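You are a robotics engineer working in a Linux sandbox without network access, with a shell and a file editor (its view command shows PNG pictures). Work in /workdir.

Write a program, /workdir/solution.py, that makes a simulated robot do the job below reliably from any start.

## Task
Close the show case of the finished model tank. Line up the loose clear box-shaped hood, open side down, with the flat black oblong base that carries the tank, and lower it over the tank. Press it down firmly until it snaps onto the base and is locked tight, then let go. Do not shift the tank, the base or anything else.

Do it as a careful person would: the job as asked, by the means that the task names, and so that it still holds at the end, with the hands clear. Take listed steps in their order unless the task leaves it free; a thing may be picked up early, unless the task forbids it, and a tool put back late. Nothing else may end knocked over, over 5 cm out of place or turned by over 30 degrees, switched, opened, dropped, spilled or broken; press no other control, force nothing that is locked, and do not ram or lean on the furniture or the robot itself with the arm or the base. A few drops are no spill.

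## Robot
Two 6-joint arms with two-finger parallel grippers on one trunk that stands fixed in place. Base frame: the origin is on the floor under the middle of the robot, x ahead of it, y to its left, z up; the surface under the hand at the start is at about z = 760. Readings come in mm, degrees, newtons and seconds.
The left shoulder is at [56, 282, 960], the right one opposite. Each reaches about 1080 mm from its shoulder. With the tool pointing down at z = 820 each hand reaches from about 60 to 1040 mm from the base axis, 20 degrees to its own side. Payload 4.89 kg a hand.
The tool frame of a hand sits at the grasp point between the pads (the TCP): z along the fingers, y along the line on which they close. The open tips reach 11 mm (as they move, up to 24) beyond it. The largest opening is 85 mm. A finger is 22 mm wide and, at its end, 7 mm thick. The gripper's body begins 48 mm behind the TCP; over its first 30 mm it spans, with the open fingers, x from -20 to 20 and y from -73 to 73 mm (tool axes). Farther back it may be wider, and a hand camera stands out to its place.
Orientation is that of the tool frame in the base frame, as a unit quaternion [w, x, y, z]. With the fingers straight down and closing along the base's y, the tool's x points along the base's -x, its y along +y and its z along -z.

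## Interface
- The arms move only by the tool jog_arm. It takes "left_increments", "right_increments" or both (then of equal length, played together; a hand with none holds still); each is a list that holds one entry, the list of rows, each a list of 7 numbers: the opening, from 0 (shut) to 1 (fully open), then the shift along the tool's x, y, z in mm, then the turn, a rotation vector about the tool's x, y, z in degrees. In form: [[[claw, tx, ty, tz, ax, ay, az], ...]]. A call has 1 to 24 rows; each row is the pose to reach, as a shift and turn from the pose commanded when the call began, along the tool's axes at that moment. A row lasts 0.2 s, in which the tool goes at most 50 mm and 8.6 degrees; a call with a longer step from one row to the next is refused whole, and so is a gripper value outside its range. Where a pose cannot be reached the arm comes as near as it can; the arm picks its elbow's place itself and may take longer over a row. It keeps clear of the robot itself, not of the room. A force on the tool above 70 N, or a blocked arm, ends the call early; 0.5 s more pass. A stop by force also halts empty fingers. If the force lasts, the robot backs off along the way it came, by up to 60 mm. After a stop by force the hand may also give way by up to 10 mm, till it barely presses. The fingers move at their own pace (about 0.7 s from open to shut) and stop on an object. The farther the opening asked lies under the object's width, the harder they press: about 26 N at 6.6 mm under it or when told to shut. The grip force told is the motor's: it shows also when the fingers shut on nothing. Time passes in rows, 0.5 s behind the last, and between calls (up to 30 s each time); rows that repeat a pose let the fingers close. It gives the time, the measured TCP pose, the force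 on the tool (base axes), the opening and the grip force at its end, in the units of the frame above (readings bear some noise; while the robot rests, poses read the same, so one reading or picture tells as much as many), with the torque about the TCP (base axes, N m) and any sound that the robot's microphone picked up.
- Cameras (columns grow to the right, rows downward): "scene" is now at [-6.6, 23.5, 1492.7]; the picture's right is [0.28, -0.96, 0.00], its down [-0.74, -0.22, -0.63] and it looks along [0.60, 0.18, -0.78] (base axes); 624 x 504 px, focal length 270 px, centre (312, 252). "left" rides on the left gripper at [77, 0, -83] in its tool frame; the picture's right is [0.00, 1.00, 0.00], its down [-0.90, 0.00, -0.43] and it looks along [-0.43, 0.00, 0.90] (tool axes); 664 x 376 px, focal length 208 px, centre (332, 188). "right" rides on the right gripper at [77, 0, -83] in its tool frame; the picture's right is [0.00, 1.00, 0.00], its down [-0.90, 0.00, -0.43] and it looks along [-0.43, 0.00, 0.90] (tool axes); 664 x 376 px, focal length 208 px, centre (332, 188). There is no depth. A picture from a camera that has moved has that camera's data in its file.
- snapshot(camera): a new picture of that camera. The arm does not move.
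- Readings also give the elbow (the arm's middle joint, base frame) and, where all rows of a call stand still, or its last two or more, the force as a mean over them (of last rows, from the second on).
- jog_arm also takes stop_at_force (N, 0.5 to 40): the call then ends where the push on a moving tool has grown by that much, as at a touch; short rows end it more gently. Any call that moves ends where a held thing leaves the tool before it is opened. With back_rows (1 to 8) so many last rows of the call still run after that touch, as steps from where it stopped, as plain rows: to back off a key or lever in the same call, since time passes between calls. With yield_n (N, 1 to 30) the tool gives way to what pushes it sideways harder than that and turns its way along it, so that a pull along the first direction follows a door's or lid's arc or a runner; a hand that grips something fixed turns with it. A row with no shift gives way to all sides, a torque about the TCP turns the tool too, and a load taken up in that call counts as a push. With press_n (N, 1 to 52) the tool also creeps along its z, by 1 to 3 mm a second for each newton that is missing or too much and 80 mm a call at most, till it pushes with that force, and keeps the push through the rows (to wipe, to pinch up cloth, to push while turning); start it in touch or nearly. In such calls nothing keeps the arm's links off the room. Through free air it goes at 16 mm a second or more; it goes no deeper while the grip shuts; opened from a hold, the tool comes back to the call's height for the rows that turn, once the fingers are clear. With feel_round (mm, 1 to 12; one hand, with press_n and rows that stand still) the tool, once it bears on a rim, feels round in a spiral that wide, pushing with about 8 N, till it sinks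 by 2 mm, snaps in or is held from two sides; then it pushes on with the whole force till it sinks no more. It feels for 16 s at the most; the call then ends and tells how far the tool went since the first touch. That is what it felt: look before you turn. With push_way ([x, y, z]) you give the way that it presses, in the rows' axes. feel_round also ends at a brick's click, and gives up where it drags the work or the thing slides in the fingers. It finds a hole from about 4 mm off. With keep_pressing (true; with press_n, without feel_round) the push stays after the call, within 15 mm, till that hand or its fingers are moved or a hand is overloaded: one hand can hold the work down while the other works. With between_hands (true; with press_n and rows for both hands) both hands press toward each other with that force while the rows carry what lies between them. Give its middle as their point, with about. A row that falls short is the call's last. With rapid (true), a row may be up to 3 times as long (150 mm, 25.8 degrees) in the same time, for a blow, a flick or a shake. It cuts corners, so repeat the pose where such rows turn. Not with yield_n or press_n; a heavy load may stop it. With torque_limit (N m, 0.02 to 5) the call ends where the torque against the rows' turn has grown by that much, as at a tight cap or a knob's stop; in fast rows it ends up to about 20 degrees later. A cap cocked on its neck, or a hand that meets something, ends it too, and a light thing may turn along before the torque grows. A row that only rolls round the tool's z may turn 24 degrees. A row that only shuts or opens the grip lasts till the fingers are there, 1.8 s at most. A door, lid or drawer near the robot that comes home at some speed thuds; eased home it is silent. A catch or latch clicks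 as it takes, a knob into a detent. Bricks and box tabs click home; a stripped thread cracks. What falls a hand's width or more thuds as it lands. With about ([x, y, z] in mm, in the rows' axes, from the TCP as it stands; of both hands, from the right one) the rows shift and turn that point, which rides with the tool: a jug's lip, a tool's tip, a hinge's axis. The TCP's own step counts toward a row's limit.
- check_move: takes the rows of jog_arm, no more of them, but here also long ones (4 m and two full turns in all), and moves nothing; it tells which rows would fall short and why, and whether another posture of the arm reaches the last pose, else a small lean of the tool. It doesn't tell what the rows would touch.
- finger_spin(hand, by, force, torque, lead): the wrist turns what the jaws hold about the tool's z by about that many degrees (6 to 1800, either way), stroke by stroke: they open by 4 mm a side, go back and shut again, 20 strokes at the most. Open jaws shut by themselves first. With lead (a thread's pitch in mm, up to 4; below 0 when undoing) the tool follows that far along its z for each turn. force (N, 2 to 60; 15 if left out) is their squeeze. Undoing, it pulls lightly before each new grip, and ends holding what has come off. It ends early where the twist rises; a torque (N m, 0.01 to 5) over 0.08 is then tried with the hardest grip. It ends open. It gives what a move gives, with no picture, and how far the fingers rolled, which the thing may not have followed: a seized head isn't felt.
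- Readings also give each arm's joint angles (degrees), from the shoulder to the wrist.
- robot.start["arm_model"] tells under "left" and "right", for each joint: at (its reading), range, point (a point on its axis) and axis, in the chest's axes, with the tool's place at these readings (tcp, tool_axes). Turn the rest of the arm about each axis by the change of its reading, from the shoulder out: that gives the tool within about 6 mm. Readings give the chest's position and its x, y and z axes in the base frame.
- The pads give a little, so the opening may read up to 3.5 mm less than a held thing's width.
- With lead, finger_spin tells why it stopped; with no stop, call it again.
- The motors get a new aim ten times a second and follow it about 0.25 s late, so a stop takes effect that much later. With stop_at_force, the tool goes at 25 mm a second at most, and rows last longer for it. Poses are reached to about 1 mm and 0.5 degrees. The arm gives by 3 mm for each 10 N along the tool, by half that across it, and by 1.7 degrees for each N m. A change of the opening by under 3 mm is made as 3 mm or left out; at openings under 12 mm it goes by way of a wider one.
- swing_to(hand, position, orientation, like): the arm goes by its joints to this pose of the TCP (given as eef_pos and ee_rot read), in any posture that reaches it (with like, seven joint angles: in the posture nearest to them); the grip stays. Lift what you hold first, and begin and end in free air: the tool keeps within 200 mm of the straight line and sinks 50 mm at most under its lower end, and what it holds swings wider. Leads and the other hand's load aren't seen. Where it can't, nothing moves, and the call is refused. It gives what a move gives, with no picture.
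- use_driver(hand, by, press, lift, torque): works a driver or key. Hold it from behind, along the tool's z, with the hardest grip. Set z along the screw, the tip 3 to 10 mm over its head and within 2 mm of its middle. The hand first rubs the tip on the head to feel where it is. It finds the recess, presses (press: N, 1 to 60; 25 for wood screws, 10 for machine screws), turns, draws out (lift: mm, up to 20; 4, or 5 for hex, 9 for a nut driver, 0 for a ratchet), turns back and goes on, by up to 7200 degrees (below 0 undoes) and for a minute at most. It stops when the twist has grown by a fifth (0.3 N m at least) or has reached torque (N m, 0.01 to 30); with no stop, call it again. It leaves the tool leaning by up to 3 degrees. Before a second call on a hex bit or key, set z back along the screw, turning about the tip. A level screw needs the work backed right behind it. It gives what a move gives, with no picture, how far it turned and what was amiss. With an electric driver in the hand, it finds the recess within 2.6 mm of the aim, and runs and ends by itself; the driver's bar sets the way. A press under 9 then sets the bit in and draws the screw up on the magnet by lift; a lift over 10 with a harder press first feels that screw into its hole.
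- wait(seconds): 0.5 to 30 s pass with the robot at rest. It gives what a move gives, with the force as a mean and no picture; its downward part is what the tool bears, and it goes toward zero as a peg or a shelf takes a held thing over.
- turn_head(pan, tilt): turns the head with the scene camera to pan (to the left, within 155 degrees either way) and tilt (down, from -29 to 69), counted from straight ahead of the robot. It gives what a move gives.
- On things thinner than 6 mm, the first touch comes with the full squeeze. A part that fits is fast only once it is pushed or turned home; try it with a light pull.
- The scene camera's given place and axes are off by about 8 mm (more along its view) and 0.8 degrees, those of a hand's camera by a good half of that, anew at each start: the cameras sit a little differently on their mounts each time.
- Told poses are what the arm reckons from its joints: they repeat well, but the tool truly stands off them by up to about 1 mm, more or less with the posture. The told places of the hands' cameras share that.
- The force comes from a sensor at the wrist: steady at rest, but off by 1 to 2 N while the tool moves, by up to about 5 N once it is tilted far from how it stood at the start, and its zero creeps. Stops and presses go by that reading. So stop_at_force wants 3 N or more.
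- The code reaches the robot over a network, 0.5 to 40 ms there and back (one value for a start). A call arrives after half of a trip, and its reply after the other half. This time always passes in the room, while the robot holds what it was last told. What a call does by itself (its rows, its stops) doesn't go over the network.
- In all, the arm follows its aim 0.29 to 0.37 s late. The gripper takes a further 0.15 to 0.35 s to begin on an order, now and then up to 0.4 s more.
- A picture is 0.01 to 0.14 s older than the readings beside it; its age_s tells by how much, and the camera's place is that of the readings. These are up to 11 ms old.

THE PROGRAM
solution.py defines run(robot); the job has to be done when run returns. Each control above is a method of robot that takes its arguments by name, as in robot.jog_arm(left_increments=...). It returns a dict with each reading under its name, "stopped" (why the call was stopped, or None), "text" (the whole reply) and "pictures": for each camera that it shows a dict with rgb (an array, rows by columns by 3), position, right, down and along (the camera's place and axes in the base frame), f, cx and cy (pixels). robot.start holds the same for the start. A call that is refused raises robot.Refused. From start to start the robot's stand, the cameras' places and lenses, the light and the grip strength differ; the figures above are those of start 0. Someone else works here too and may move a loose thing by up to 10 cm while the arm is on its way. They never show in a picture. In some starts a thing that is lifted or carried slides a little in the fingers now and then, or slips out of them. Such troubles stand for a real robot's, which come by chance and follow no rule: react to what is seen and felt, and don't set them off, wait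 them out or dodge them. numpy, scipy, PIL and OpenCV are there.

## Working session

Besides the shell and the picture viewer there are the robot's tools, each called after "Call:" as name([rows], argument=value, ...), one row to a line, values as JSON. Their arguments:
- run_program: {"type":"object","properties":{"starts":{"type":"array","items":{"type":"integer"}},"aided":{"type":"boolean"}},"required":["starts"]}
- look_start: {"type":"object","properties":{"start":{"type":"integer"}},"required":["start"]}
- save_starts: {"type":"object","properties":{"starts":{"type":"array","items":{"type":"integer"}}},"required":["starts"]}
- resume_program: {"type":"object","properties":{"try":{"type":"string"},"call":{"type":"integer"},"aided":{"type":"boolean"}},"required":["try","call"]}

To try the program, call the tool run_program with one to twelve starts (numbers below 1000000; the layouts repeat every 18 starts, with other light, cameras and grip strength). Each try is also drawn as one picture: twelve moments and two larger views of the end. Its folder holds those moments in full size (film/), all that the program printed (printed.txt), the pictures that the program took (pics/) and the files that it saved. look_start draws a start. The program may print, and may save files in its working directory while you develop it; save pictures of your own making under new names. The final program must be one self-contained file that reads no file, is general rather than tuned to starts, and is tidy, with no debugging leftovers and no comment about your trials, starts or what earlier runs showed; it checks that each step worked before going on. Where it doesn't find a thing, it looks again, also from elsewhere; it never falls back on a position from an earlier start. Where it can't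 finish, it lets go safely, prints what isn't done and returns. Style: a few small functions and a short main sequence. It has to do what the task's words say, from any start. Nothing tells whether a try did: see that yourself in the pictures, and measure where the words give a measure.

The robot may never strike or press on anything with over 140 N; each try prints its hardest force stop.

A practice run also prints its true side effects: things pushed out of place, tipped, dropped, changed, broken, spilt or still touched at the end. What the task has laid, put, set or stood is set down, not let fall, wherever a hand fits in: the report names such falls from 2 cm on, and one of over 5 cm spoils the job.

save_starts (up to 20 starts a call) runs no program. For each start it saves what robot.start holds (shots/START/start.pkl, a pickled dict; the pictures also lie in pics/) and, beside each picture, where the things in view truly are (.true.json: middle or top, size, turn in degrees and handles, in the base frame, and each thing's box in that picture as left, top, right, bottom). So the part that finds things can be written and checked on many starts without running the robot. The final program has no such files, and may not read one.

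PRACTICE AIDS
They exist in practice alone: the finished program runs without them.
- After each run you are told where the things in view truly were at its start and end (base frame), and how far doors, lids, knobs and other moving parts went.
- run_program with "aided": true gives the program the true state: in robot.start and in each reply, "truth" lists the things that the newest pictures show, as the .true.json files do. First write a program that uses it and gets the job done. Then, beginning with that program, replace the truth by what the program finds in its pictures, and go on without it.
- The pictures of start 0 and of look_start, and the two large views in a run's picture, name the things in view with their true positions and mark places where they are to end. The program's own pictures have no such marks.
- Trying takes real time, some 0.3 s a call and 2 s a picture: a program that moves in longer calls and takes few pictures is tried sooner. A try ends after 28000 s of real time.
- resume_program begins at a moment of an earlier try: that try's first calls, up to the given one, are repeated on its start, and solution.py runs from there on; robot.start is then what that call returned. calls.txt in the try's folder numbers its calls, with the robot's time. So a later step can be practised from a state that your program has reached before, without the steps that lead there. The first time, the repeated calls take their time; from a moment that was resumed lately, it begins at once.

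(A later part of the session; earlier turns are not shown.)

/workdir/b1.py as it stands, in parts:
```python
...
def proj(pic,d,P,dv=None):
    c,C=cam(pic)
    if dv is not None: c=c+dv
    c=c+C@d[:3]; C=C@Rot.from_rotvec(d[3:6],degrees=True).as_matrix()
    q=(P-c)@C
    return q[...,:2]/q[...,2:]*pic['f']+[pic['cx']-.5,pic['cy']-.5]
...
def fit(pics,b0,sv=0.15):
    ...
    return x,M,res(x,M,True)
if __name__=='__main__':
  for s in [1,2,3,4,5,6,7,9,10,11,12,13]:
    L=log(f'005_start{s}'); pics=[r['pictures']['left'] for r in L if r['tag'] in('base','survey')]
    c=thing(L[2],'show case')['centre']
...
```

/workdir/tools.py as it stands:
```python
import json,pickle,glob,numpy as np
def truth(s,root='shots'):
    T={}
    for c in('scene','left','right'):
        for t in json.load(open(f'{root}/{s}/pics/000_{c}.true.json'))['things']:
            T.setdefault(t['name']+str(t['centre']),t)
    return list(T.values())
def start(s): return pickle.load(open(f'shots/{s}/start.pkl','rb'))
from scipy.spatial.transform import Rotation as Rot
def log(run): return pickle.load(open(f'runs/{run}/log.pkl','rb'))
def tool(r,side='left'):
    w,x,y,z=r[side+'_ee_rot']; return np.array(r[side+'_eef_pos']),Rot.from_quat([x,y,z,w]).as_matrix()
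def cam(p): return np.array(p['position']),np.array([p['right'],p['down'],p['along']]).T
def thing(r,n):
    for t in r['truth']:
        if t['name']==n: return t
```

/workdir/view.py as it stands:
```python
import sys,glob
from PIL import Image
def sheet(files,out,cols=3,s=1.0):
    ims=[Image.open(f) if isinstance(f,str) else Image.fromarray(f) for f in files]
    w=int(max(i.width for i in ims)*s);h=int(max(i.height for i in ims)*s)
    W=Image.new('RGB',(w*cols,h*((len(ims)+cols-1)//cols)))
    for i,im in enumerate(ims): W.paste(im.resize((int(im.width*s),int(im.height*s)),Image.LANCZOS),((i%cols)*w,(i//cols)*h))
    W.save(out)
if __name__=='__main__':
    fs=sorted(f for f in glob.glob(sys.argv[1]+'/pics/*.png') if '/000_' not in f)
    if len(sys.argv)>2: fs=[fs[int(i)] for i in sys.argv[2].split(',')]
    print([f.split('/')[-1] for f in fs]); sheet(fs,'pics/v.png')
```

View /workdir/pics/v.png

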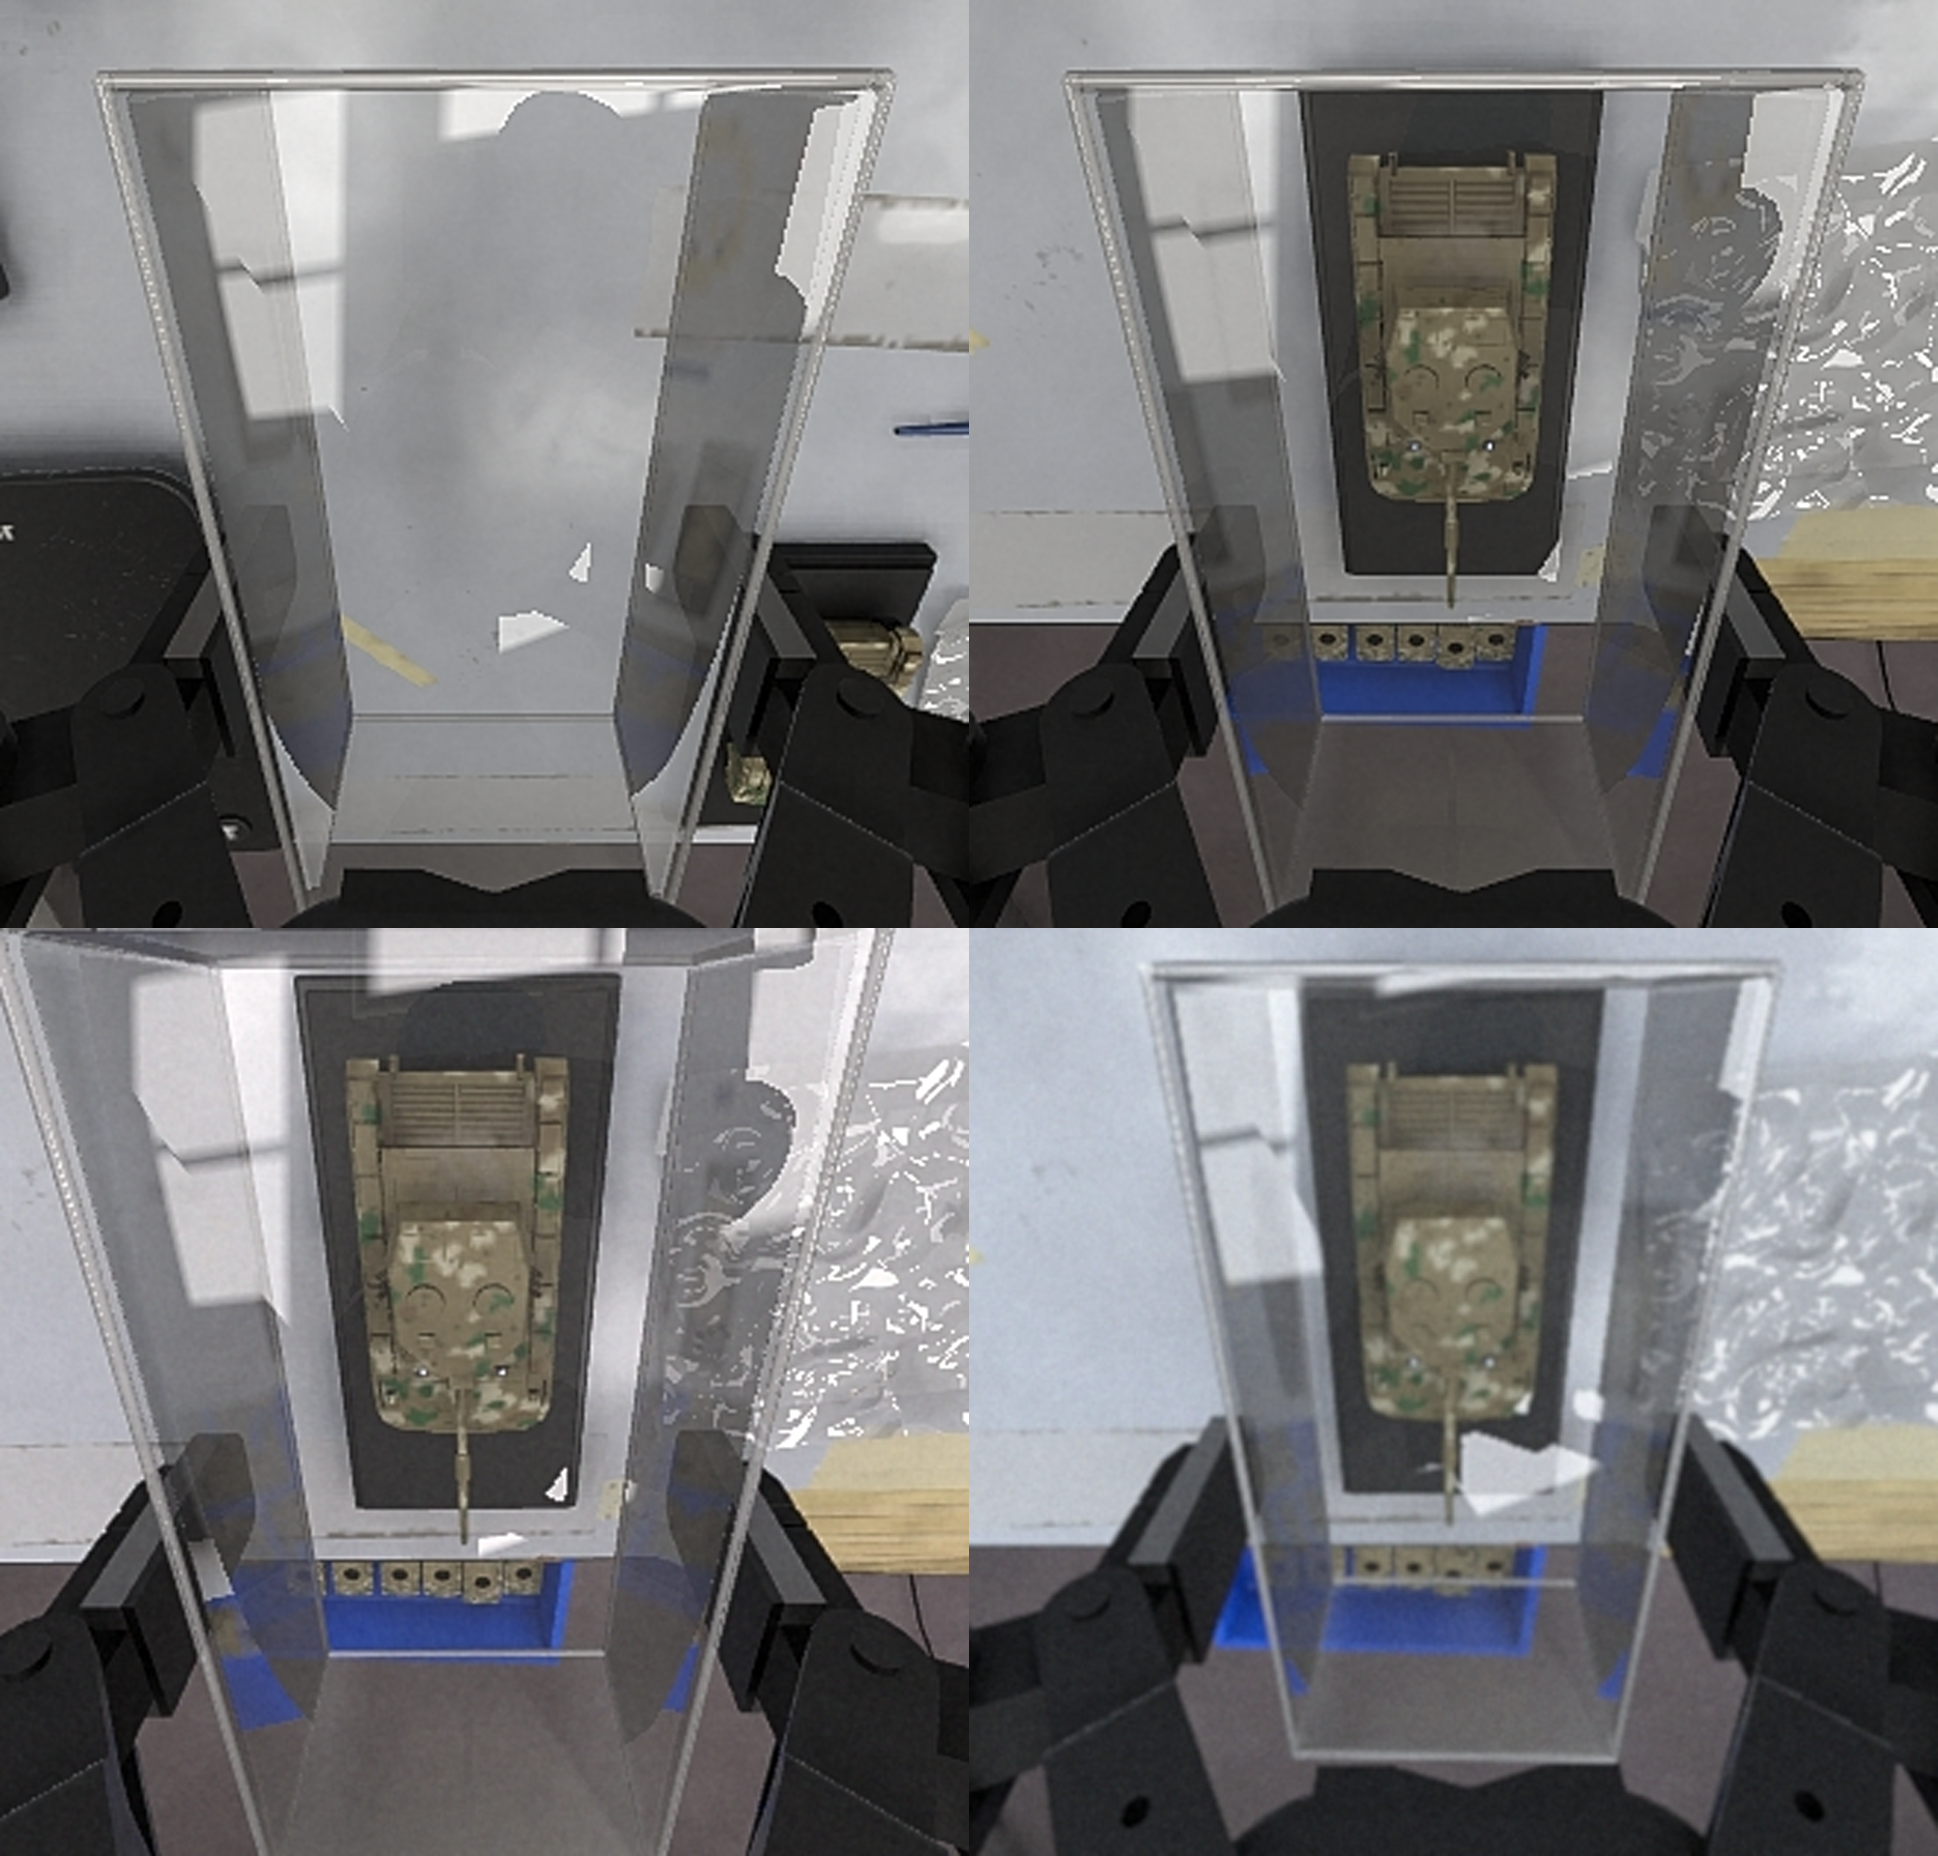

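```bash
cd /workdir && ls runs/004_start8 runs/007_start8; cat runs/004_start8/printed.txt | head -30; cat runs/004_start8/calls.txt | head -40; python -c "
from tools import *
L=log('005_start5')
for r in L: print(r['tag'],[(t['centre'],t['yaw'],t['tilt'],t['size']) for t in r['truth'] if t['name']=='show case hood'], r['last']['left_eef_pos'])
print(L[0]['truth'][0]); print({k:v for k,v in L[0]['pictures']['left'].items() if k!='rgb'})
"; python -c "import matplotlib; print(matplotlib.__version__)"
```

```text
runs/004_start8:
calls.txt
film
film.png
log.pkl
pics
printed.txt
solution.py

runs/007_start8:
calls.txt
film
film.png
log.pkl
pics
printed.txt
solution.py
above [719.1, -50.4, 851.7] [0.0, 0.0, 1.0, 0.0] [-0.5, 0.2, -0.1] [-0.04, -0.06, 0.01] 85.1 0.1 {'stopped': None, 'time': 4.6}
    [('show case', [880.0, 80.0, 766.0], 90.0, 0), ('show case hood', [720.0, -50.0, 786.0], 90.0, 0), ('finished model tank', [865.0, 80.0, 783.0], 90.0, 0)]
down [720.2, -50.4, 797.1] [0.0, 0.0, 1.0, 0.0] [-0.1, -0.2, 0.4] [0.02, -0.03, 0.01] 85.1 0.0 {'stopped': None, 'time': 7.5}
    [('show case', [880.0, 80.0, 766.0], 90.0, 0), ('show case hood', [720.0, -50.0, 786.0], 90.0, 0), ('finished model tank', [865.0, 80.0, 783.0], 90.0, 0)]
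shut [720.1, -50.3, 797.2] [0.001, 0.0, 1.0, -0.001] [-0.5, -0.2, 0.4] [0.03, -0.08, 0.01] 78.7 22.0 {'stopped': None, 'time': 9.3}
    [('show case', [880.0, 80.0, 766.0], 90.0, 0), ('show case hood', [720.0, -50.0, 786.0], 90.0, 0), ('finished model tank', [865.0, 80.0, 783.0], 90.0, 0)]
lift [720.0, -50.2, 881.9] [0.0, 0.0, 1.0, 0.0] [0.3, 0.4, -1.4] [-0.08, 0.04, -0.01] 78.7 22.2 {'stopped': None, 'time': 11.2}
    [('show case', [880.0, 80.0, 766.0], 90.0, 0), ('show case hood', [720.0, -50.0, 871.0], 90.0, 0), ('finished model tank', [865.0, 80.0, 783.0], 90.0, 0)]
over [841.3, 48.5, 881.3] [-0.001, 0.0, 1.0, -0.001] [-0.1, -0.2, -0.3] [0.0, -0.02, 0.01] 68.5 0.0 {'stopped': 'stopped in row 5 (left hand): the held thing left the tool; the commanded pose is now the measured one', 'time': 12.9, 'heard': 'thud', 'stopped in row 5 (left hand)': 'the held thing left the tool; the commanded pose is now the measured one'}
    [('show case', [880.0, 80.0, 766.0], 90.0, 0), ('finished model tank', [865.0, 80.0, 783.0], 90.0, 0), ('show case hood', [778.0, -4.0, 786.0], 90.0, 0)]
low [880.3, 80.9, 816.3] [0.001, 0.0, 1.0, -0.002] [-0.7, 0.9, 2.8] [-0.09, 0.02, -0.02] 71.2 0.6 {'stopped': None, 'time': 15.4}
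    [('show case', [880.0, 80.0, 766.0], 90.0, 0), ('finished model tank', [865.0, 80.0, 783.0], 90.0, 0), ('show case hood', [787.0, 10.0, 815.0], 96.0, 27)]
touch [879.7, 80.1, 800.2] [0.001, 0.0, 1.0, 0.0] [-0.1, -0.4, 0.3] [0.04, -0.01, 0.01] 68.5 0.1 {'stopped': None, 'time': 19.2}
    [('show case', [880.0, 81.0, 766.0], 89.0, 0), ('finished model tank', [865.0, 81.0, 783.0], 89.0, 0), ('show case hood', [779.0, 26.0, 806.0], 72.0, 72)]
wait [879.6, 80.1, 800.2] [0.0, 0.0, 1.0, 0.0] [-0.1, -0.3, 0.5] [0.04, -0.02, 0.0] 68.5 0.0 {'stopped': None, 'time': 20.3}
press5 [879.5, 80.0, 789.0] [0.0, 0.0, 1.0, 0.0] [-0.3, -0.2, 1.2] [0.01, -0.05, 0.01] 68.5 0.3 {'stopped': None, 'time': 22.1}
press10 [880.0, 80.3, 787.9] [0.001, 0.0, 1.0, 0.002] [-1.1, -0.2, 7.1] [0.07, 0.04, 0.01] 70.4 2.1 {'stopped': None, 'time': 24.7}
press15 [880.0, 79.9, 789.2] [0.002, 0.0, 1.0, 0.002] [0.2, 0.2, 14.6] [0.06, 0.14, 0.01] 67.2 5.5 {'stopped': None, 'time': 27.5}
press20 [880.5, 78.8, 785.7] [0.003, -0.001, 1.0, 0.013] [-1.4, -0.7, 21.9] [0.91, 0.13, -0.01] 72.8 16.0 {'stopped': None, 'time': 30.2}
press25 [880.8, 79.4, 784.5] [0.003, -0.001, 1.0, 0.015] [-2.3, 0.0, 24.5] [1.03, 0.12, -0.01] 73.9 18.5 {'stopped': None, 'time': 32.1}
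press30 [880.8, 80.3, 784.0] [0.003, -0.001, 1.0, 0.01] [-4.3, 1.3, 30.4] [0.7, 0.12, -0.01] 75.5 20.8 {'stopped': None, 'time': 33.9}
press35 [880.7, 81.7, 782.4] [0.003, 0.0, 1.0, 0.003] [-7.5, 5.7, 33.6] [0.21, 0.31, -0.04] 78.4 19.8 {'stopped': None, 'time': 35.8}
time: 35.8
left_eef_pos: [880.7, 81.7, 782.4]
left_ee_rot: [0.003, 0.0, 1.0, 0.003]
left_ft_force: [-7.5, 5.7, 33.6]
left_mean force: [-7.09, 4.22, 33.31]
left_ft_torque: [0.21, 0.31, -0.04]
left_gripper_width: 78.4
left_finger_force: 19.8
1 1.7 s jog_arm
2 4.6 s jog_arm
3 4.6 s snapshot
4 7.5 s jog_arm
5 7.5 s snapshot
6 9.3 s jog_arm
7 9.3 s snapshot
8 11.2 s jog_arm
9 11.2 s snapshot
10 12.9 s jog_arm
11 12.9 s snapshot
12 15.4 s jog_arm
13 15.4 s snapshot
14 19.2 s jog_arm
15 19.2 s snapshot
16 20.3 s wait
17 22.1 s jog_arm
18 24.7 s jog_arm
19 27.5 s jog_arm
20 30.2 s jog_arm
21 32.1 s jog_arm
22 33.9 s jog_arm
23 35.8 s jog_arm
24 35.8 s snapshot
25 39.1 s jog_arm
26 39.1 s snapshot
27 40.4 s jog_arm
28 40.4 s snapshot
survey [([620.0, -50.0, 786.0], 90.0, 0, [79.0, 169.0, 52.0])] [599.4, 29.8, 1079.7]
survey [([620.0, -50.0, 786.0], 90.0, 0, [79.0, 169.0, 52.0])] [679.7, 130.3, 1020.2]
base [([620.0, -50.0, 786.0], 90.0, 0, [79.0, 169.0, 52.0])] [739.3, 79.7, 915.7]
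base [([620.0, -50.0, 786.0], 90.0, 0, [79.0, 169.0, 52.0])] [770.1, 80.5, 856.0]
base [([620.0, -50.0, 786.0], 90.0, 0, [79.0, 169.0, 52.0])] [770.1, 80.6, 856.2]
hood [([620.0, -50.0, 786.0], 90.0, 0, [79.0, 169.0, 52.0])] [619.7, -49.5, 905.8]
hood [([620.0, -50.0, 786.0], 90.0, 0, [79.0, 169.0, 52.0])] [619.6, -50.0, 846.5]
hood [([620.0, -50.0, 786.0], 90.0, 0, [79.0, 169.0, 52.0])] [619.7, -50.1, 831.4]
grip [([620.0, -50.0, 786.0], 90.0, 0, [79.0, 169.0, 52.0])] [619.6, -50.4, 794.3]
lift [([620.0, -50.0, 851.0], 90.0, 0, [79.0, 169.0, 52.0])] [619.8, -50.2, 859.1]
over [([780.0, 80.0, 851.0], 90.0, 0, [79.0, 169.0, 52.0])] [779.9, 79.9, 859.3]
low [([780.0, 82.0, 804.0], 90.0, 0, [79.0, 169.0, 52.0])] [779.6, 81.8, 812.4]
pressed [([781.0, 81.0, 798.0], 90.0, 0, [79.0, 169.0, 52.0])] [780.5, 80.9, 805.9]
end [([781.0, 82.0, 798.0], 90.0, 3, [79.0, 169.0, 52.0])] [779.6, 81.7, 865.4]
{'name': 'show case', 'centre': [780.0, 80.0, 766.0], 'size': [80.0, 170.0, 12.0], 'yaw': 90.0, 'tilt': 0, 'foot_top_z': [760.0, 772.0]}
{'position': array([ 546.7,   31.2, 1180. ]), 'right': array([0.0014, 1.    , 0.0013]), 'down': array([ 0.9836, -0.0017,  0.1804]), 'along': array([ 1.804e-01,  9.000e-04, -9.836e-01]), 'f': 207.9, 'cx': 332.0, 'cy': 188.0, 'age_s': 0.048}Traceback (most recent call last):
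  File "<string>", line 1, in <module>
    import matplotlib; print(matplotlib.__version__)
    ^^^^^^^^^^^^^^^^^
ModuleNotFoundError: No module named 'matplotlib'
```

```bash
cd /workdir && cat > h1.py <<'EOF'
from b1 import *
import cv2,os
from view import sheet
SS=[1,2,3,4,5,6,7,9,10,11,12,13]
if not os.path.exists('cal.pkl'):
    CAL={}
    for s in SS:
        L=log(f'005_start{s}'); pics=[r['pictures']['left'] for r in L if r['tag'] in('base','survey')]
        c=thing(L[2],'show case')['centre']
        CAL[s]=fit(pics,[c[0],c[1],760,0])[0][:11]
    pickle.dump(CAL,open('cal.pkl','wb'))
CAL=pickle.load(open('cal.pkl','rb'))
H=np.array([84.5,39.5,26])
def edges():
    E=[]
    for z in(1,-1):
        for sg in(1,-1):
            E.append(([-1,sg,z],[1,sg,z])); 
        for sg in(1,-1):
            E.append(([sg,-1,z],[sg,1,z]))
    for a in(1,-1):
        for b in(1,-1): E.append(([a,b,-1],[a,b,1]))
    return np.array(E)*H
if __name__=='__main__':
    ims=[]
    for s in (5,13):
        L=log(f'005_start{s}'); x=CAL[s]
        off=x[6:9]-np.array(thing(L[2],'show case')['centre'])+[0,0,6]
        for i in (1,5,7):
            pic=L[i]['pictures']['left']; c=np.array(thing(L[i],'show case hood')['centre'])+off
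            U=proj(pic,x[:6],edges()+c); u0=U.reshape(-1,2).mean(0).astype(int)
            k=4 if i==7 else 6
            M=np.array([[k,0,330-k*u0[0]],[0,k,500-k*u0[1]]],float)
            im=cv2.warpAffine(pic['rgb'],M,(660,1000),flags=cv2.INTER_CUBIC)
            for a,b in U:
                for t in np.linspace(0,1,9):
                    q=M@np.r_[a+(b-a)*t,1]; cv2.circle(im,tuple(np.round(q*16).astype(int)),20,(255,0,0),-1,cv2.LINE_AA,4)
            ims.append(im)
    sheet(ims,'pics/v.png')
EOF
python h1.py
```

```text
(no output)
```

View /workdir/pics/v.png

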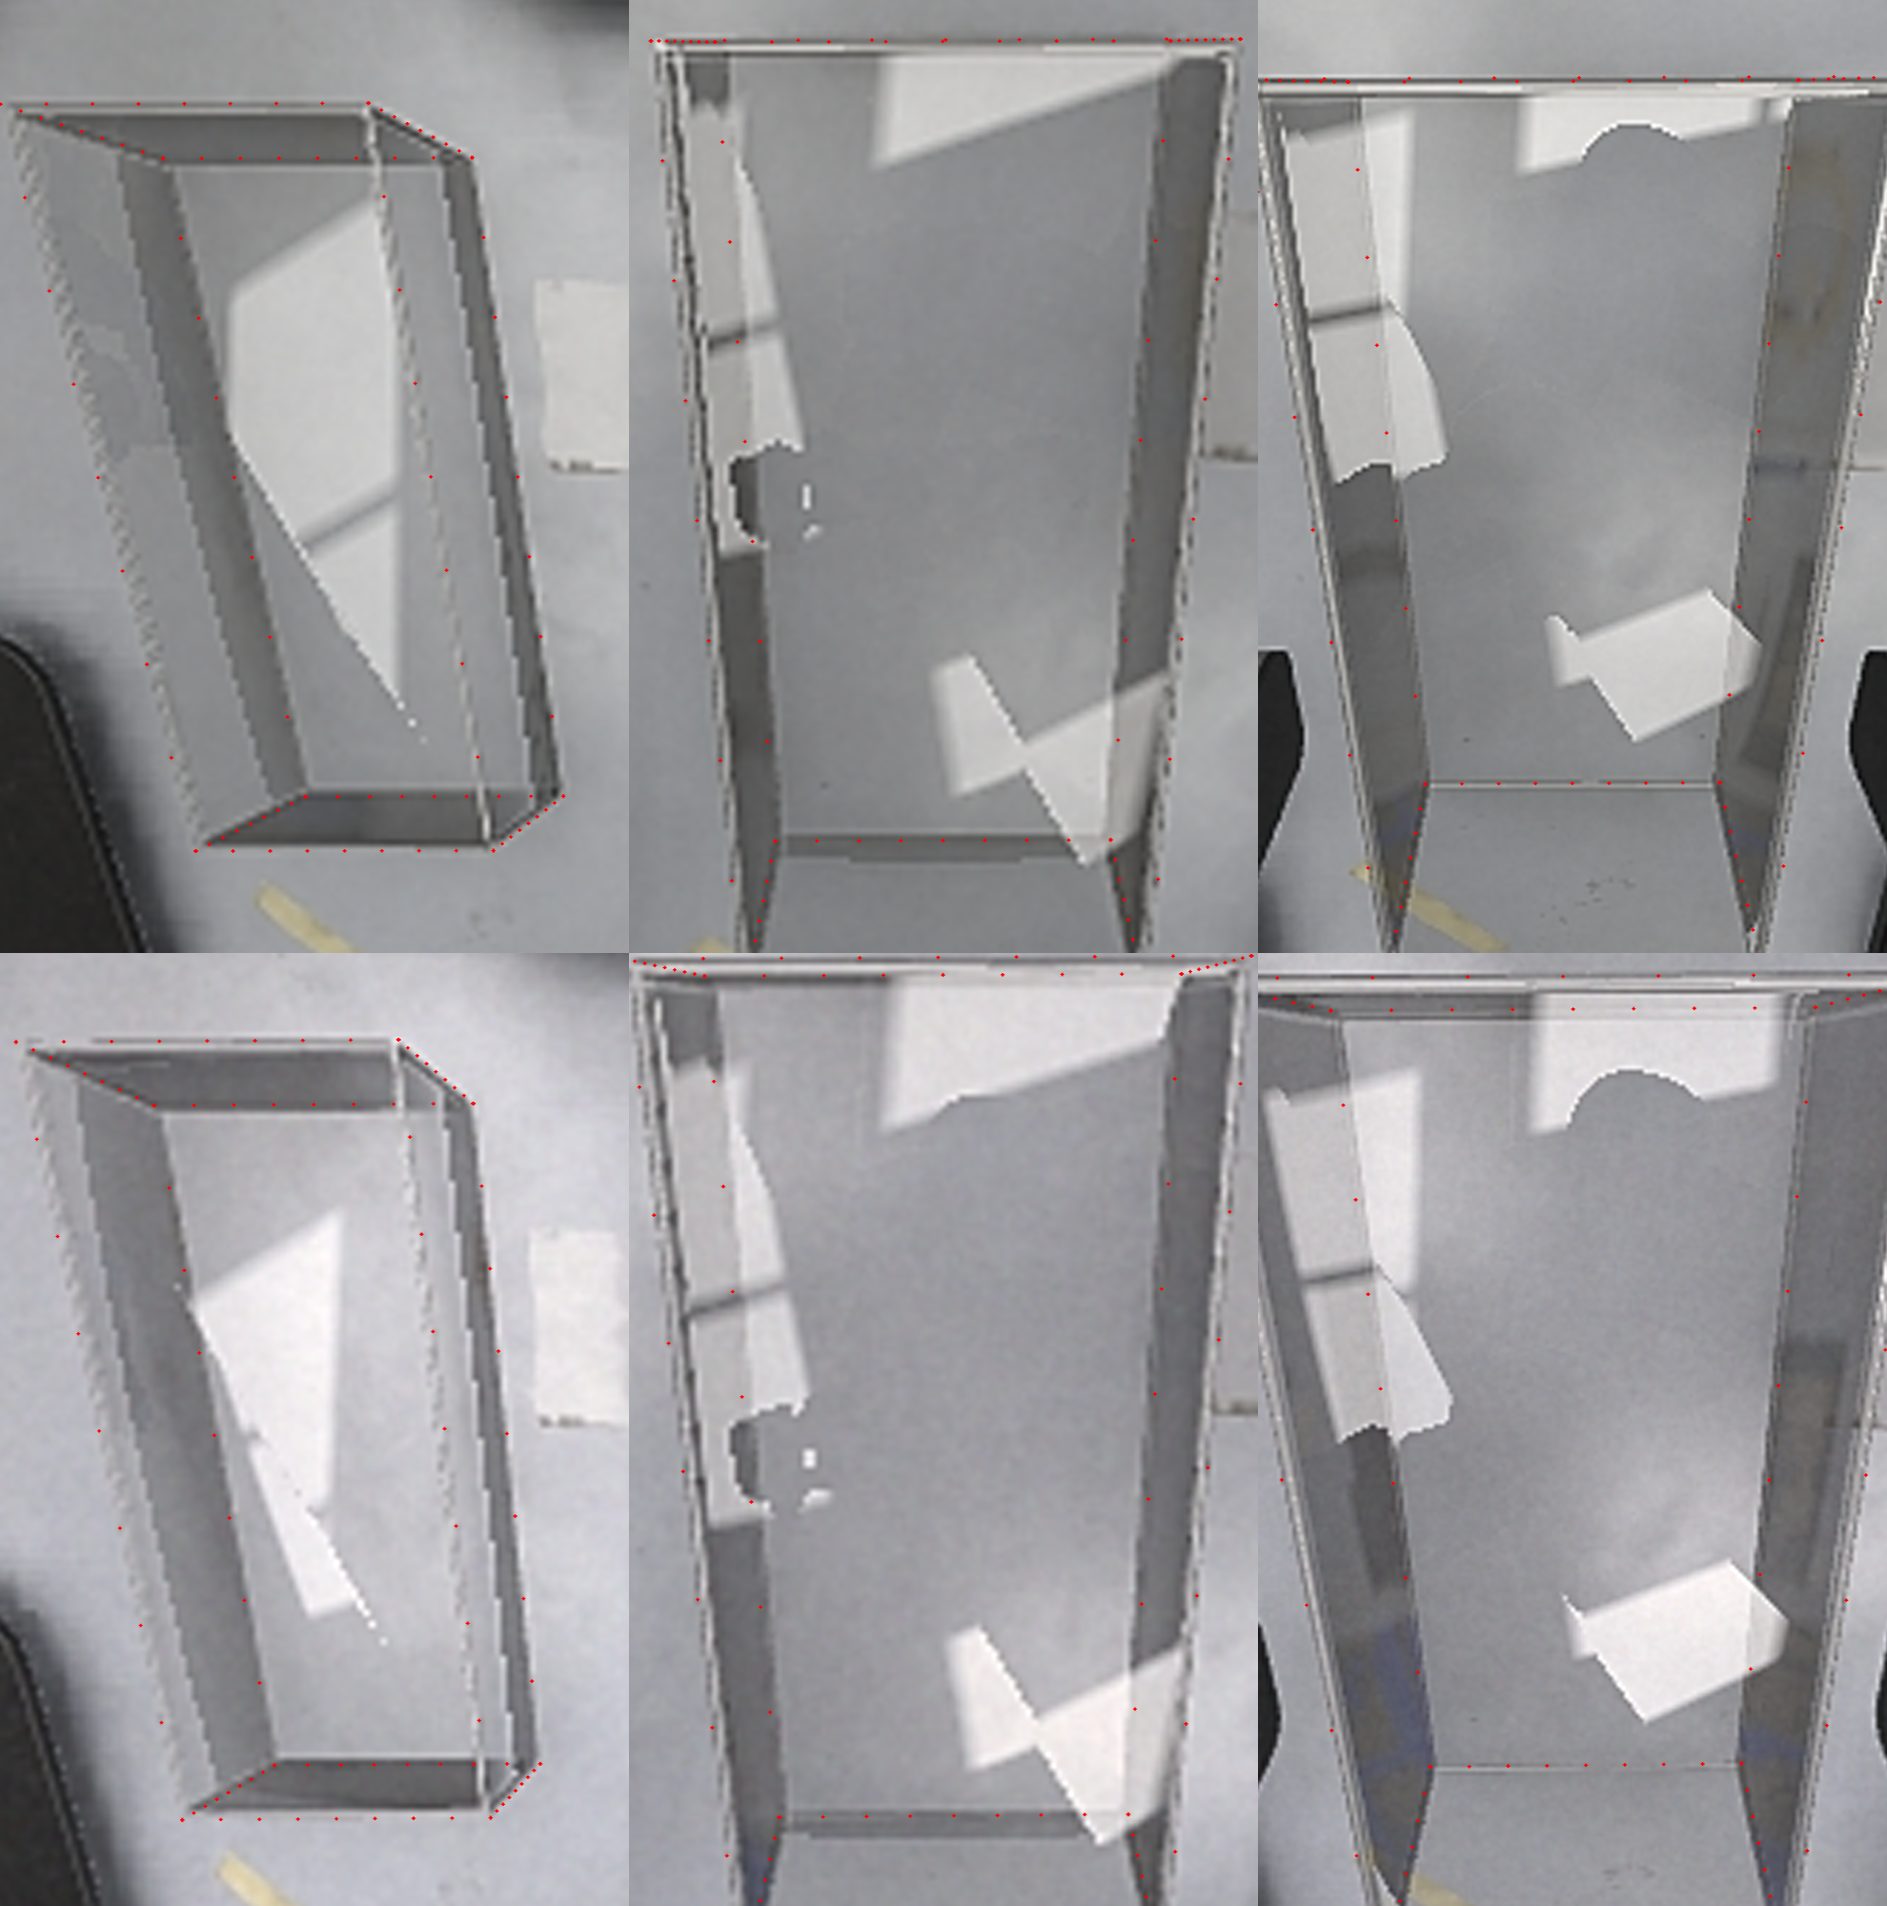

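```bash
cd /workdir && cat > h2.py <<'EOF'
from h1 import *
import sys
tag=sys.argv[1]
rows=[]
for s in SS:
    L=log(f'005_start{s}'); x=CAL[s]
    off=x[6:9]-np.array(thing(L[2],'show case')['centre'])+[0,0,6]
    r=[r for r in L if r['tag']==tag][-1]; pic=r['pictures']['left']
    c=np.array(thing(r,'show case hood')['centre'])+off
    E=edges()*((H-1)/H); row=[]
    for k in (0,1,3,4,5,6,7,8,9):
        a,b=proj(pic,x[:6],E[k]+c); t=(b-a)/np.linalg.norm(b-a); n=np.array([-t[1],t[0]])
        ctr=proj(pic,x[:6],c); n*=np.sign(n@(a-ctr))
        X=a+np.linspace(0,1,150)[:,None,None]*(b-a)+n*np.arange(-12,12,1/8)[None,:,None]
        im=cv2.remap(pic['rgb'],X[...,0].astype('f4'),X[...,1].astype('f4'),cv2.INTER_CUBIC)
        im[::10,96]=(255,0,0); im[1::10,96]=(255,0,0); im[:,:6]=255;im[:4]=255
        row.append(im)
    rows.append(np.hstack(row))
cv2.imwrite('pics/v.png',np.vstack(rows)[...,::-1])
EOF
python h2.py over
```

```text
(no output)
```

View /workdir/pics/v.png

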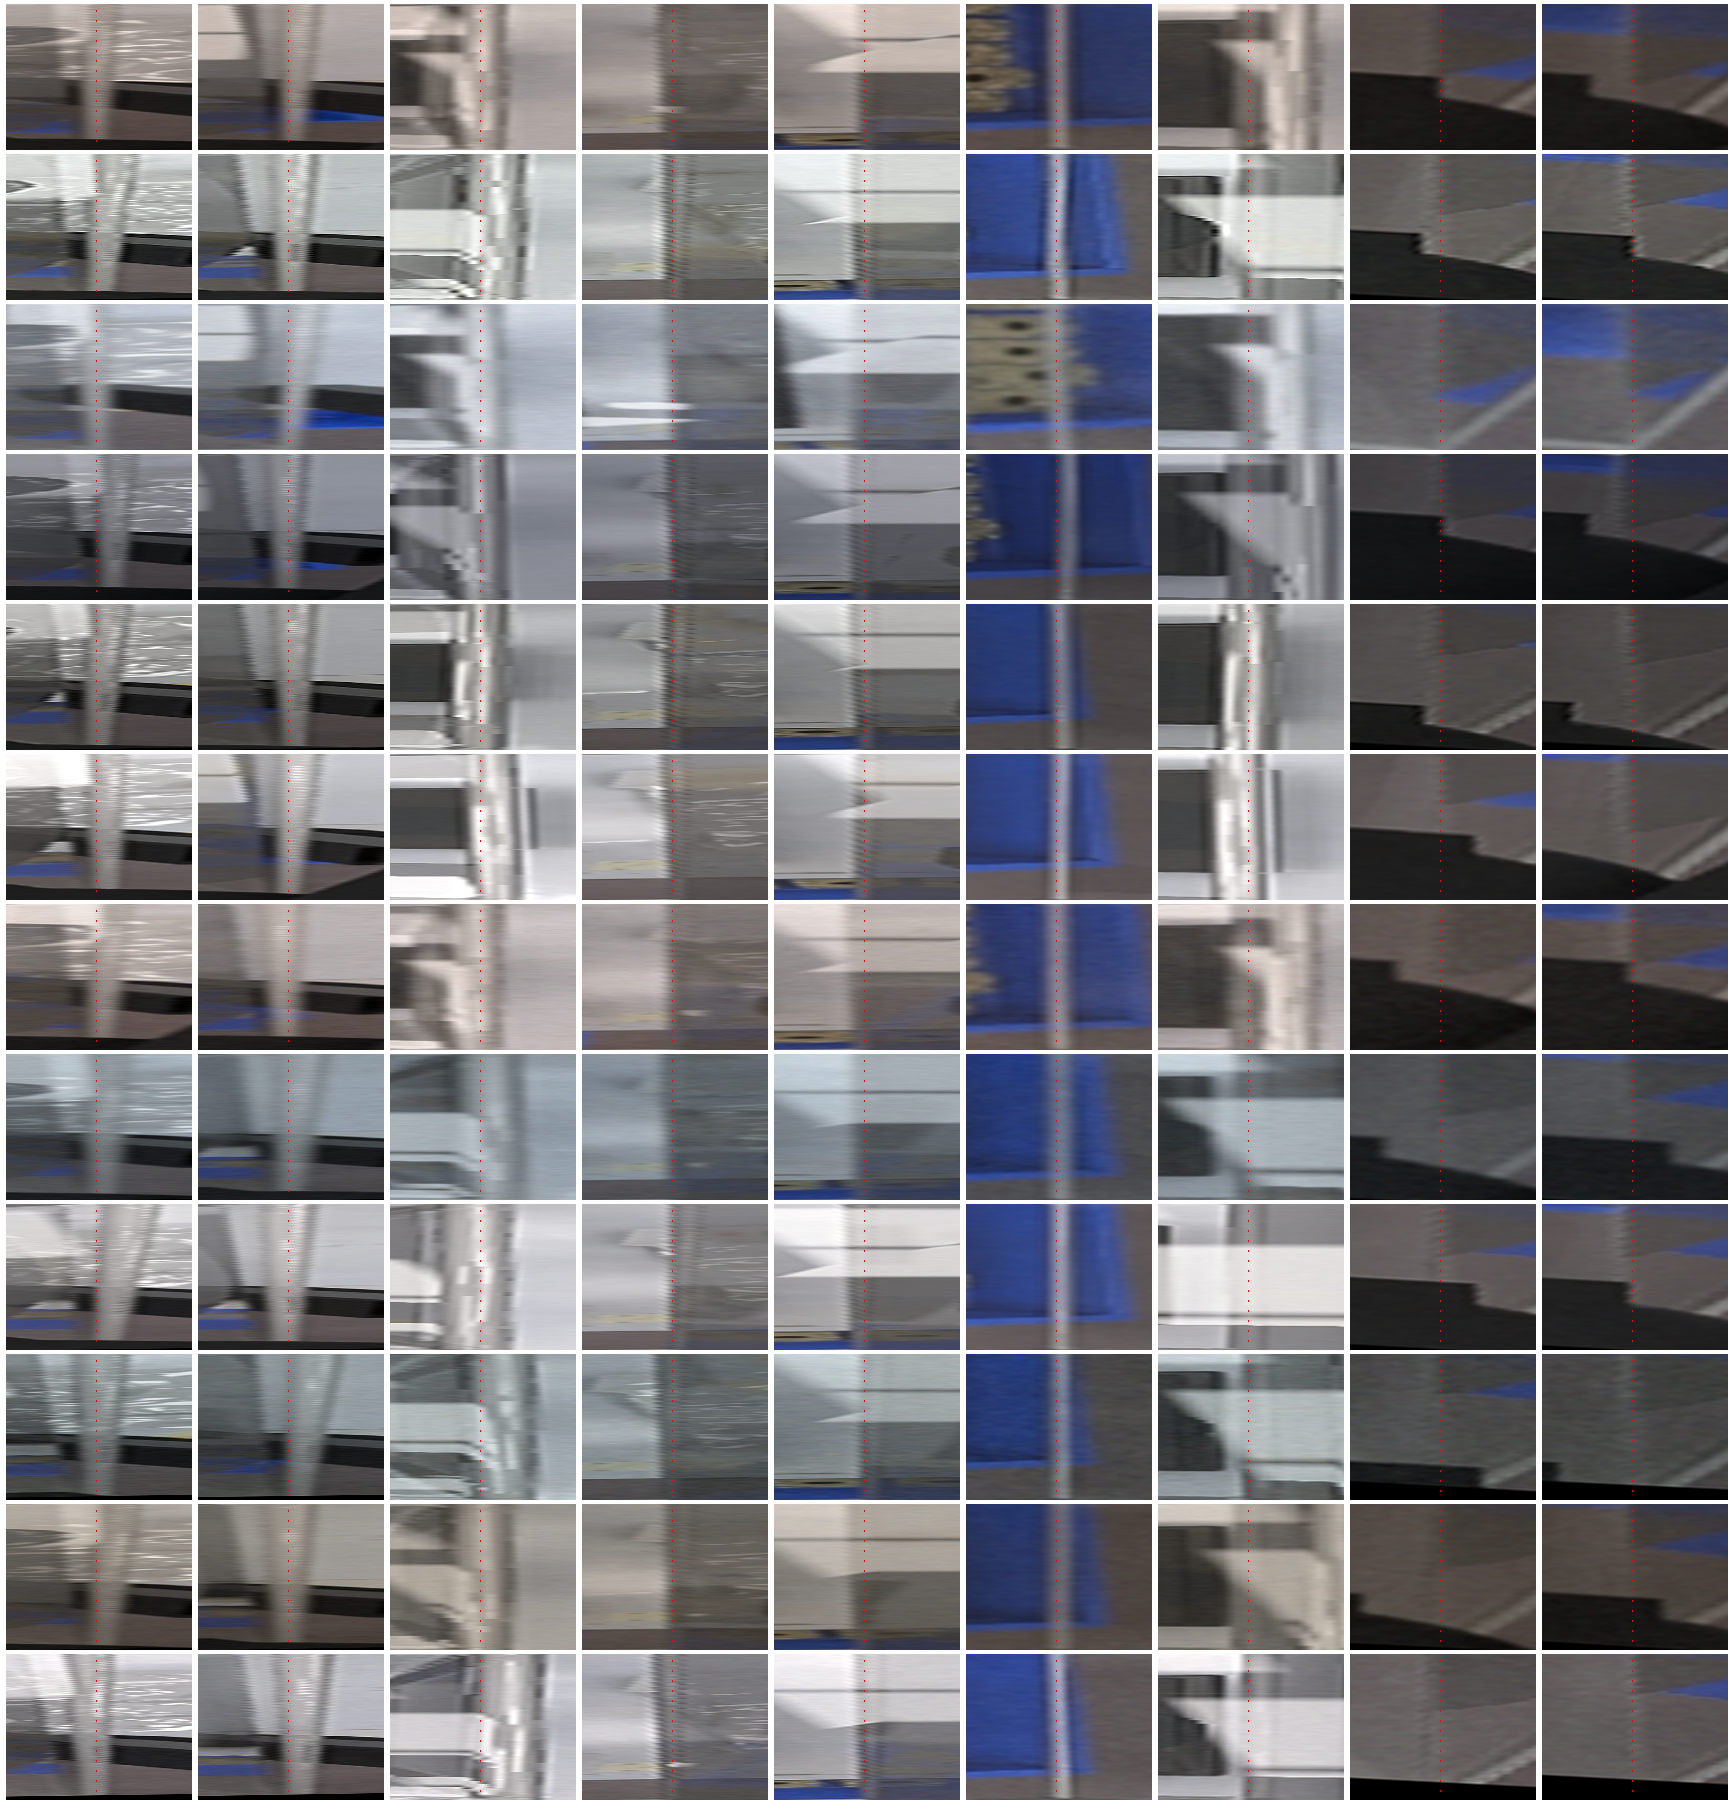

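```bash
cd /workdir && cat > vis.py <<'EOF'
import itertools
import cv2
import numpy as np
from scipy.ndimage import gaussian_filter1d, map_coordinates
from scipy.optimize import least_squares
from scipy.spatial.transform import Rotation

TABLE_Z = 760.0
RNG = np.random.default_rng(0)


def frame(x=0.0, y=0.0, z=0.0, yaw=0.0, pitch=0.0, roll=0.0):
    """Rigid transform(s), 4 x 4, from mm and degrees."""
    v = np.stack(np.broadcast_arrays(x, y, z, yaw, pitch, roll), -1).astype(float)
    t = np.zeros(v.shape[:-1] + (4, 4))
    t[..., :3, :3] = Rotation.from_euler("ZYX", v[..., 3:], degrees=True).as_matrix()
    t[..., :3, 3], t[..., 3, 3] = v[..., :3], 1
    return t


def coords(t):
    return np.r_[t[:3, 3], Rotation.from_matrix(t[:3, :3]).as_euler("ZYX", degrees=True)]


def rectangle(x, y, z):
    c = np.array([[x, y, z], [-x, y, z], [-x, -y, z], [x, -y, z]], float)
    return np.stack([c, np.roll(c, -1, 0)], 1)


def pattern(*parts):
    """Segments, with how much an edge and how much darkness along each one count."""
    segments = np.concatenate([s for s, _, _ in parts])
    weights = np.concatenate([np.tile([edge, dark], (len(s), 1)) for s, edge, dark in parts])
    return segments, weights / np.abs(weights).sum()


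HOOD_TOP, HOOD_RIM = rectangle(83.5, 38.5, 51), rectangle(83.5, 38.5, 0)
HOOD = pattern((HOOD_TOP, 1, 0), (HOOD_RIM, 1, 0), (np.stack([HOOD_TOP[:, 0], HOOD_RIM[:, 0]], 1), .4, 0))
BASE = pattern((rectangle(85, 40, 7), 1, 0), (rectangle(79, 35, 11), 0, 1), (rectangle(95, 50, 0), 0, -1),
               (rectangle(25, 8, 38), 0, -.5))


class View:
    def __init__(self, picture):
        self.told = np.eye(4)
        self.told[:3] = np.array([picture[k] for k in ("right", "down", "along", "position")]).T
        self.f, self.centre = picture["f"], np.array([picture["cx"] - .5, picture["cy"] - .5])
        self.grey = picture["rgb"].mean(2).astype(np.float32)
        self.grey /= np.percentile(self.grey, 75)
        shade = np.log(cv2.GaussianBlur(self.grey, (0, 0), .7) + .15)
        gy, gx = np.gradient(shade)
        tensor = cv2.GaussianBlur(np.dstack([gx * gx - gy * gy, 2 * gx * gy, gx * gx + gy * gy]), (0, 0), .7)
        self.cues = np.dstack([tensor[..., :2] / (tensor[..., 2:] + .015 ** 2),
                               np.clip((.5 - self.grey) / .1, -1, 1)])

    def project(self, points, poses, mount):
        m = (np.linalg.inv(self.told @ mount) @ poses)[..., :3, :]
        q = np.moveaxis(m[..., :3] @ points.reshape(-1, 3).T + m[..., 3:], -2, -1)
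        uv = q[..., :2] / np.maximum(q[..., 2:], 10) * self.f + self.centre
        return uv.reshape(poses.shape[:-2] + points.shape[:-1] + (2,))

    def match(self, model, poses, mount, blur, samples=8):
        segments, weights = model
        cues = cv2.GaussianBlur(self.cues, (0, 0), blur)
        t = ((np.arange(samples) + .5) / samples).astype(np.float32)
        scores = []
        for chunk in np.array_split(poses, len(poses) // 1500 + 1):
            ends = self.project(segments, chunk, mount).astype(np.float32).reshape(-1, 2, 2)
            a, d = ends[:, 0], ends[:, 1] - ends[:, 0]
            seen = cv2.remap(cues, a[:, :1] + d[:, :1] * t, a[:, 1:] + d[:, 1:] * t, cv2.INTER_LINEAR)
            seen = cv2.reduce(seen, 1, cv2.REDUCE_AVG)[:, 0]
            du, dv = d.T
            edge = (seen[:, 0] * (dv * dv - du * du) - seen[:, 1] * 2 * du * dv) / (du * du + dv * dv + 1)
            scores.append(edge.reshape(len(chunk), -1) @ weights[:, 0] + seen[:, 2].reshape(len(chunk), -1) @ weights[:, 1])
        return np.concatenate(scores)


def search(views, mount, model, origin, spread, count, blur=3.0):
    """Best pose within +-spread of origin: sample widely, then breed the best samples."""
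    spread = np.array(spread, float)
    offsets = RNG.uniform(-1, 1, (count, 6)) * spread
    jitter = np.minimum(spread / 3, [5, 5, 5, 4, 4, 4])
    for keep in (400, 200, 100, 60, 40, 20, 10, 5, 1):
        poses = origin @ frame(*offsets.T)
        scores = np.mean([v.match(model, poses, mount, blur, 6 if len(poses) > 9000 else 16) for v in views], 0)
        order = np.argsort(-scores)[:keep]
        best = offsets[order]
        brood = np.repeat(best, 12 if keep > 100 else 1500 // keep, 0)
        brood += RNG.normal(size=brood.shape) * jitter * RNG.uniform(.2, 1, (len(brood), 1))
        offsets = np.r_[best, brood.clip(-spread, spread)]
        jitter, blur = jitter * .72, max(.8, blur * .8)
    return poses[order[0]], scores[order[0]]
EOF
cat > t1.py <<'EOF'
from h1 import *
from vis import *
import time
def mount(x):
    m=np.eye(4); m[:3,3]=x[:3]; m[:3,:3]=Rot.from_rotvec(x[3:6],degrees=True).as_matrix(); return m
def err(T,c,dz):
    v=coords(T); v[:3]-=np.array(c)-[0,0,dz]; v[3]=(v[3]+90)%180-90; return v.round(1)
if __name__=='__main__':
  for s in SS:
    L=log(f'005_start{s}'); V=[View(r['pictures']['left']) for r in L[:2]]
    t=time.time()
    B,sb=search(V,np.eye(4),BASE,frame(720,50,760),[280,350,8,90,0,0],60000)
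    t1=time.time()
    Hd,sh=search(V,mount(CAL[s]),HOOD,frame(720,50,760),[280,350,3,90,0,0],200000)
    print(s,err(B,thing(L[2],'show case')['centre'],6),round(sb,2),err(Hd,thing(L[5],'show case hood')['centre'],26),round(sh,2),round(t1-t,1),round(time.time()-t1,1))
EOF
python t1.py
```

```text
1 [ 0.6  2.9 -8.   0.4  0.   0. ] 0.94 [-0.9  1.6  3.   0.2  0.   0. ] 0.73 0.8 1.7
2 [-1.5  3.2  4.9  0.1  0.   0. ] 0.93 [-0.8  0.5  1.  -0.2  0.   0. ] 0.68 0.8 1.7
3 [ 4.7 -0.2 -7.1  0.3  0.   0. ] 0.91 [-0.1  0.1  3.   0.3  0.   0. ] 0.68 0.8 1.8
4 [ 1.5 -2.  -8.   0.5  0.   0. ] 0.78 [-2.  -0.4  3.   0.   0.   0. ] 0.68 0.9 1.7
5 [ 4.6  4.4 -5.4  0.   0.   0. ] 0.91 [-1.6  2.5  1.3 -0.1  0.   0. ] 0.69 0.8 1.7
6 [ 8.   4.8 -8.  -0.   0.   0. ] 0.92 [ 0.5 -0.8  0.7 -0.   0.   0. ] 0.68 0.9 1.8
7 [ 3.4 -6.9 -8.  -0.1  0.   0. ] 0.9 [-0.9  2.3  1.9  0.1  0.   0. ] 0.7 0.8 1.8
9 [-0.7  0.6 -5.3 -0.   0.   0. ] 0.95 [0.4 2.6 3.  0.1 0.  0. ] 0.72 0.8 1.8
10 [-11.4   2.8   2.3  -0.    0.    0. ] 0.94 [-0.5  0.5  3.  -0.2  0.   0. ] 0.68 0.8 1.7
11 [ 3.  -1.9  2.6 -0.   0.   0. ] 0.9 [-0.7 -0.1  2.6  0.1  0.   0. ] 0.7 0.8 1.8
12 [ 1.9 -7.4 -4.9 -0.1  0.   0. ] 0.94 [-1.6  0.1  1.7  0.   0.   0. ] 0.72 0.8 1.8
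13 [-0.3 -2.5  8.   0.2  0.   0. ] 0.94 [-1.4  0.3  1.5  0.   0.   0. ] 0.66 0.8 1.7
```

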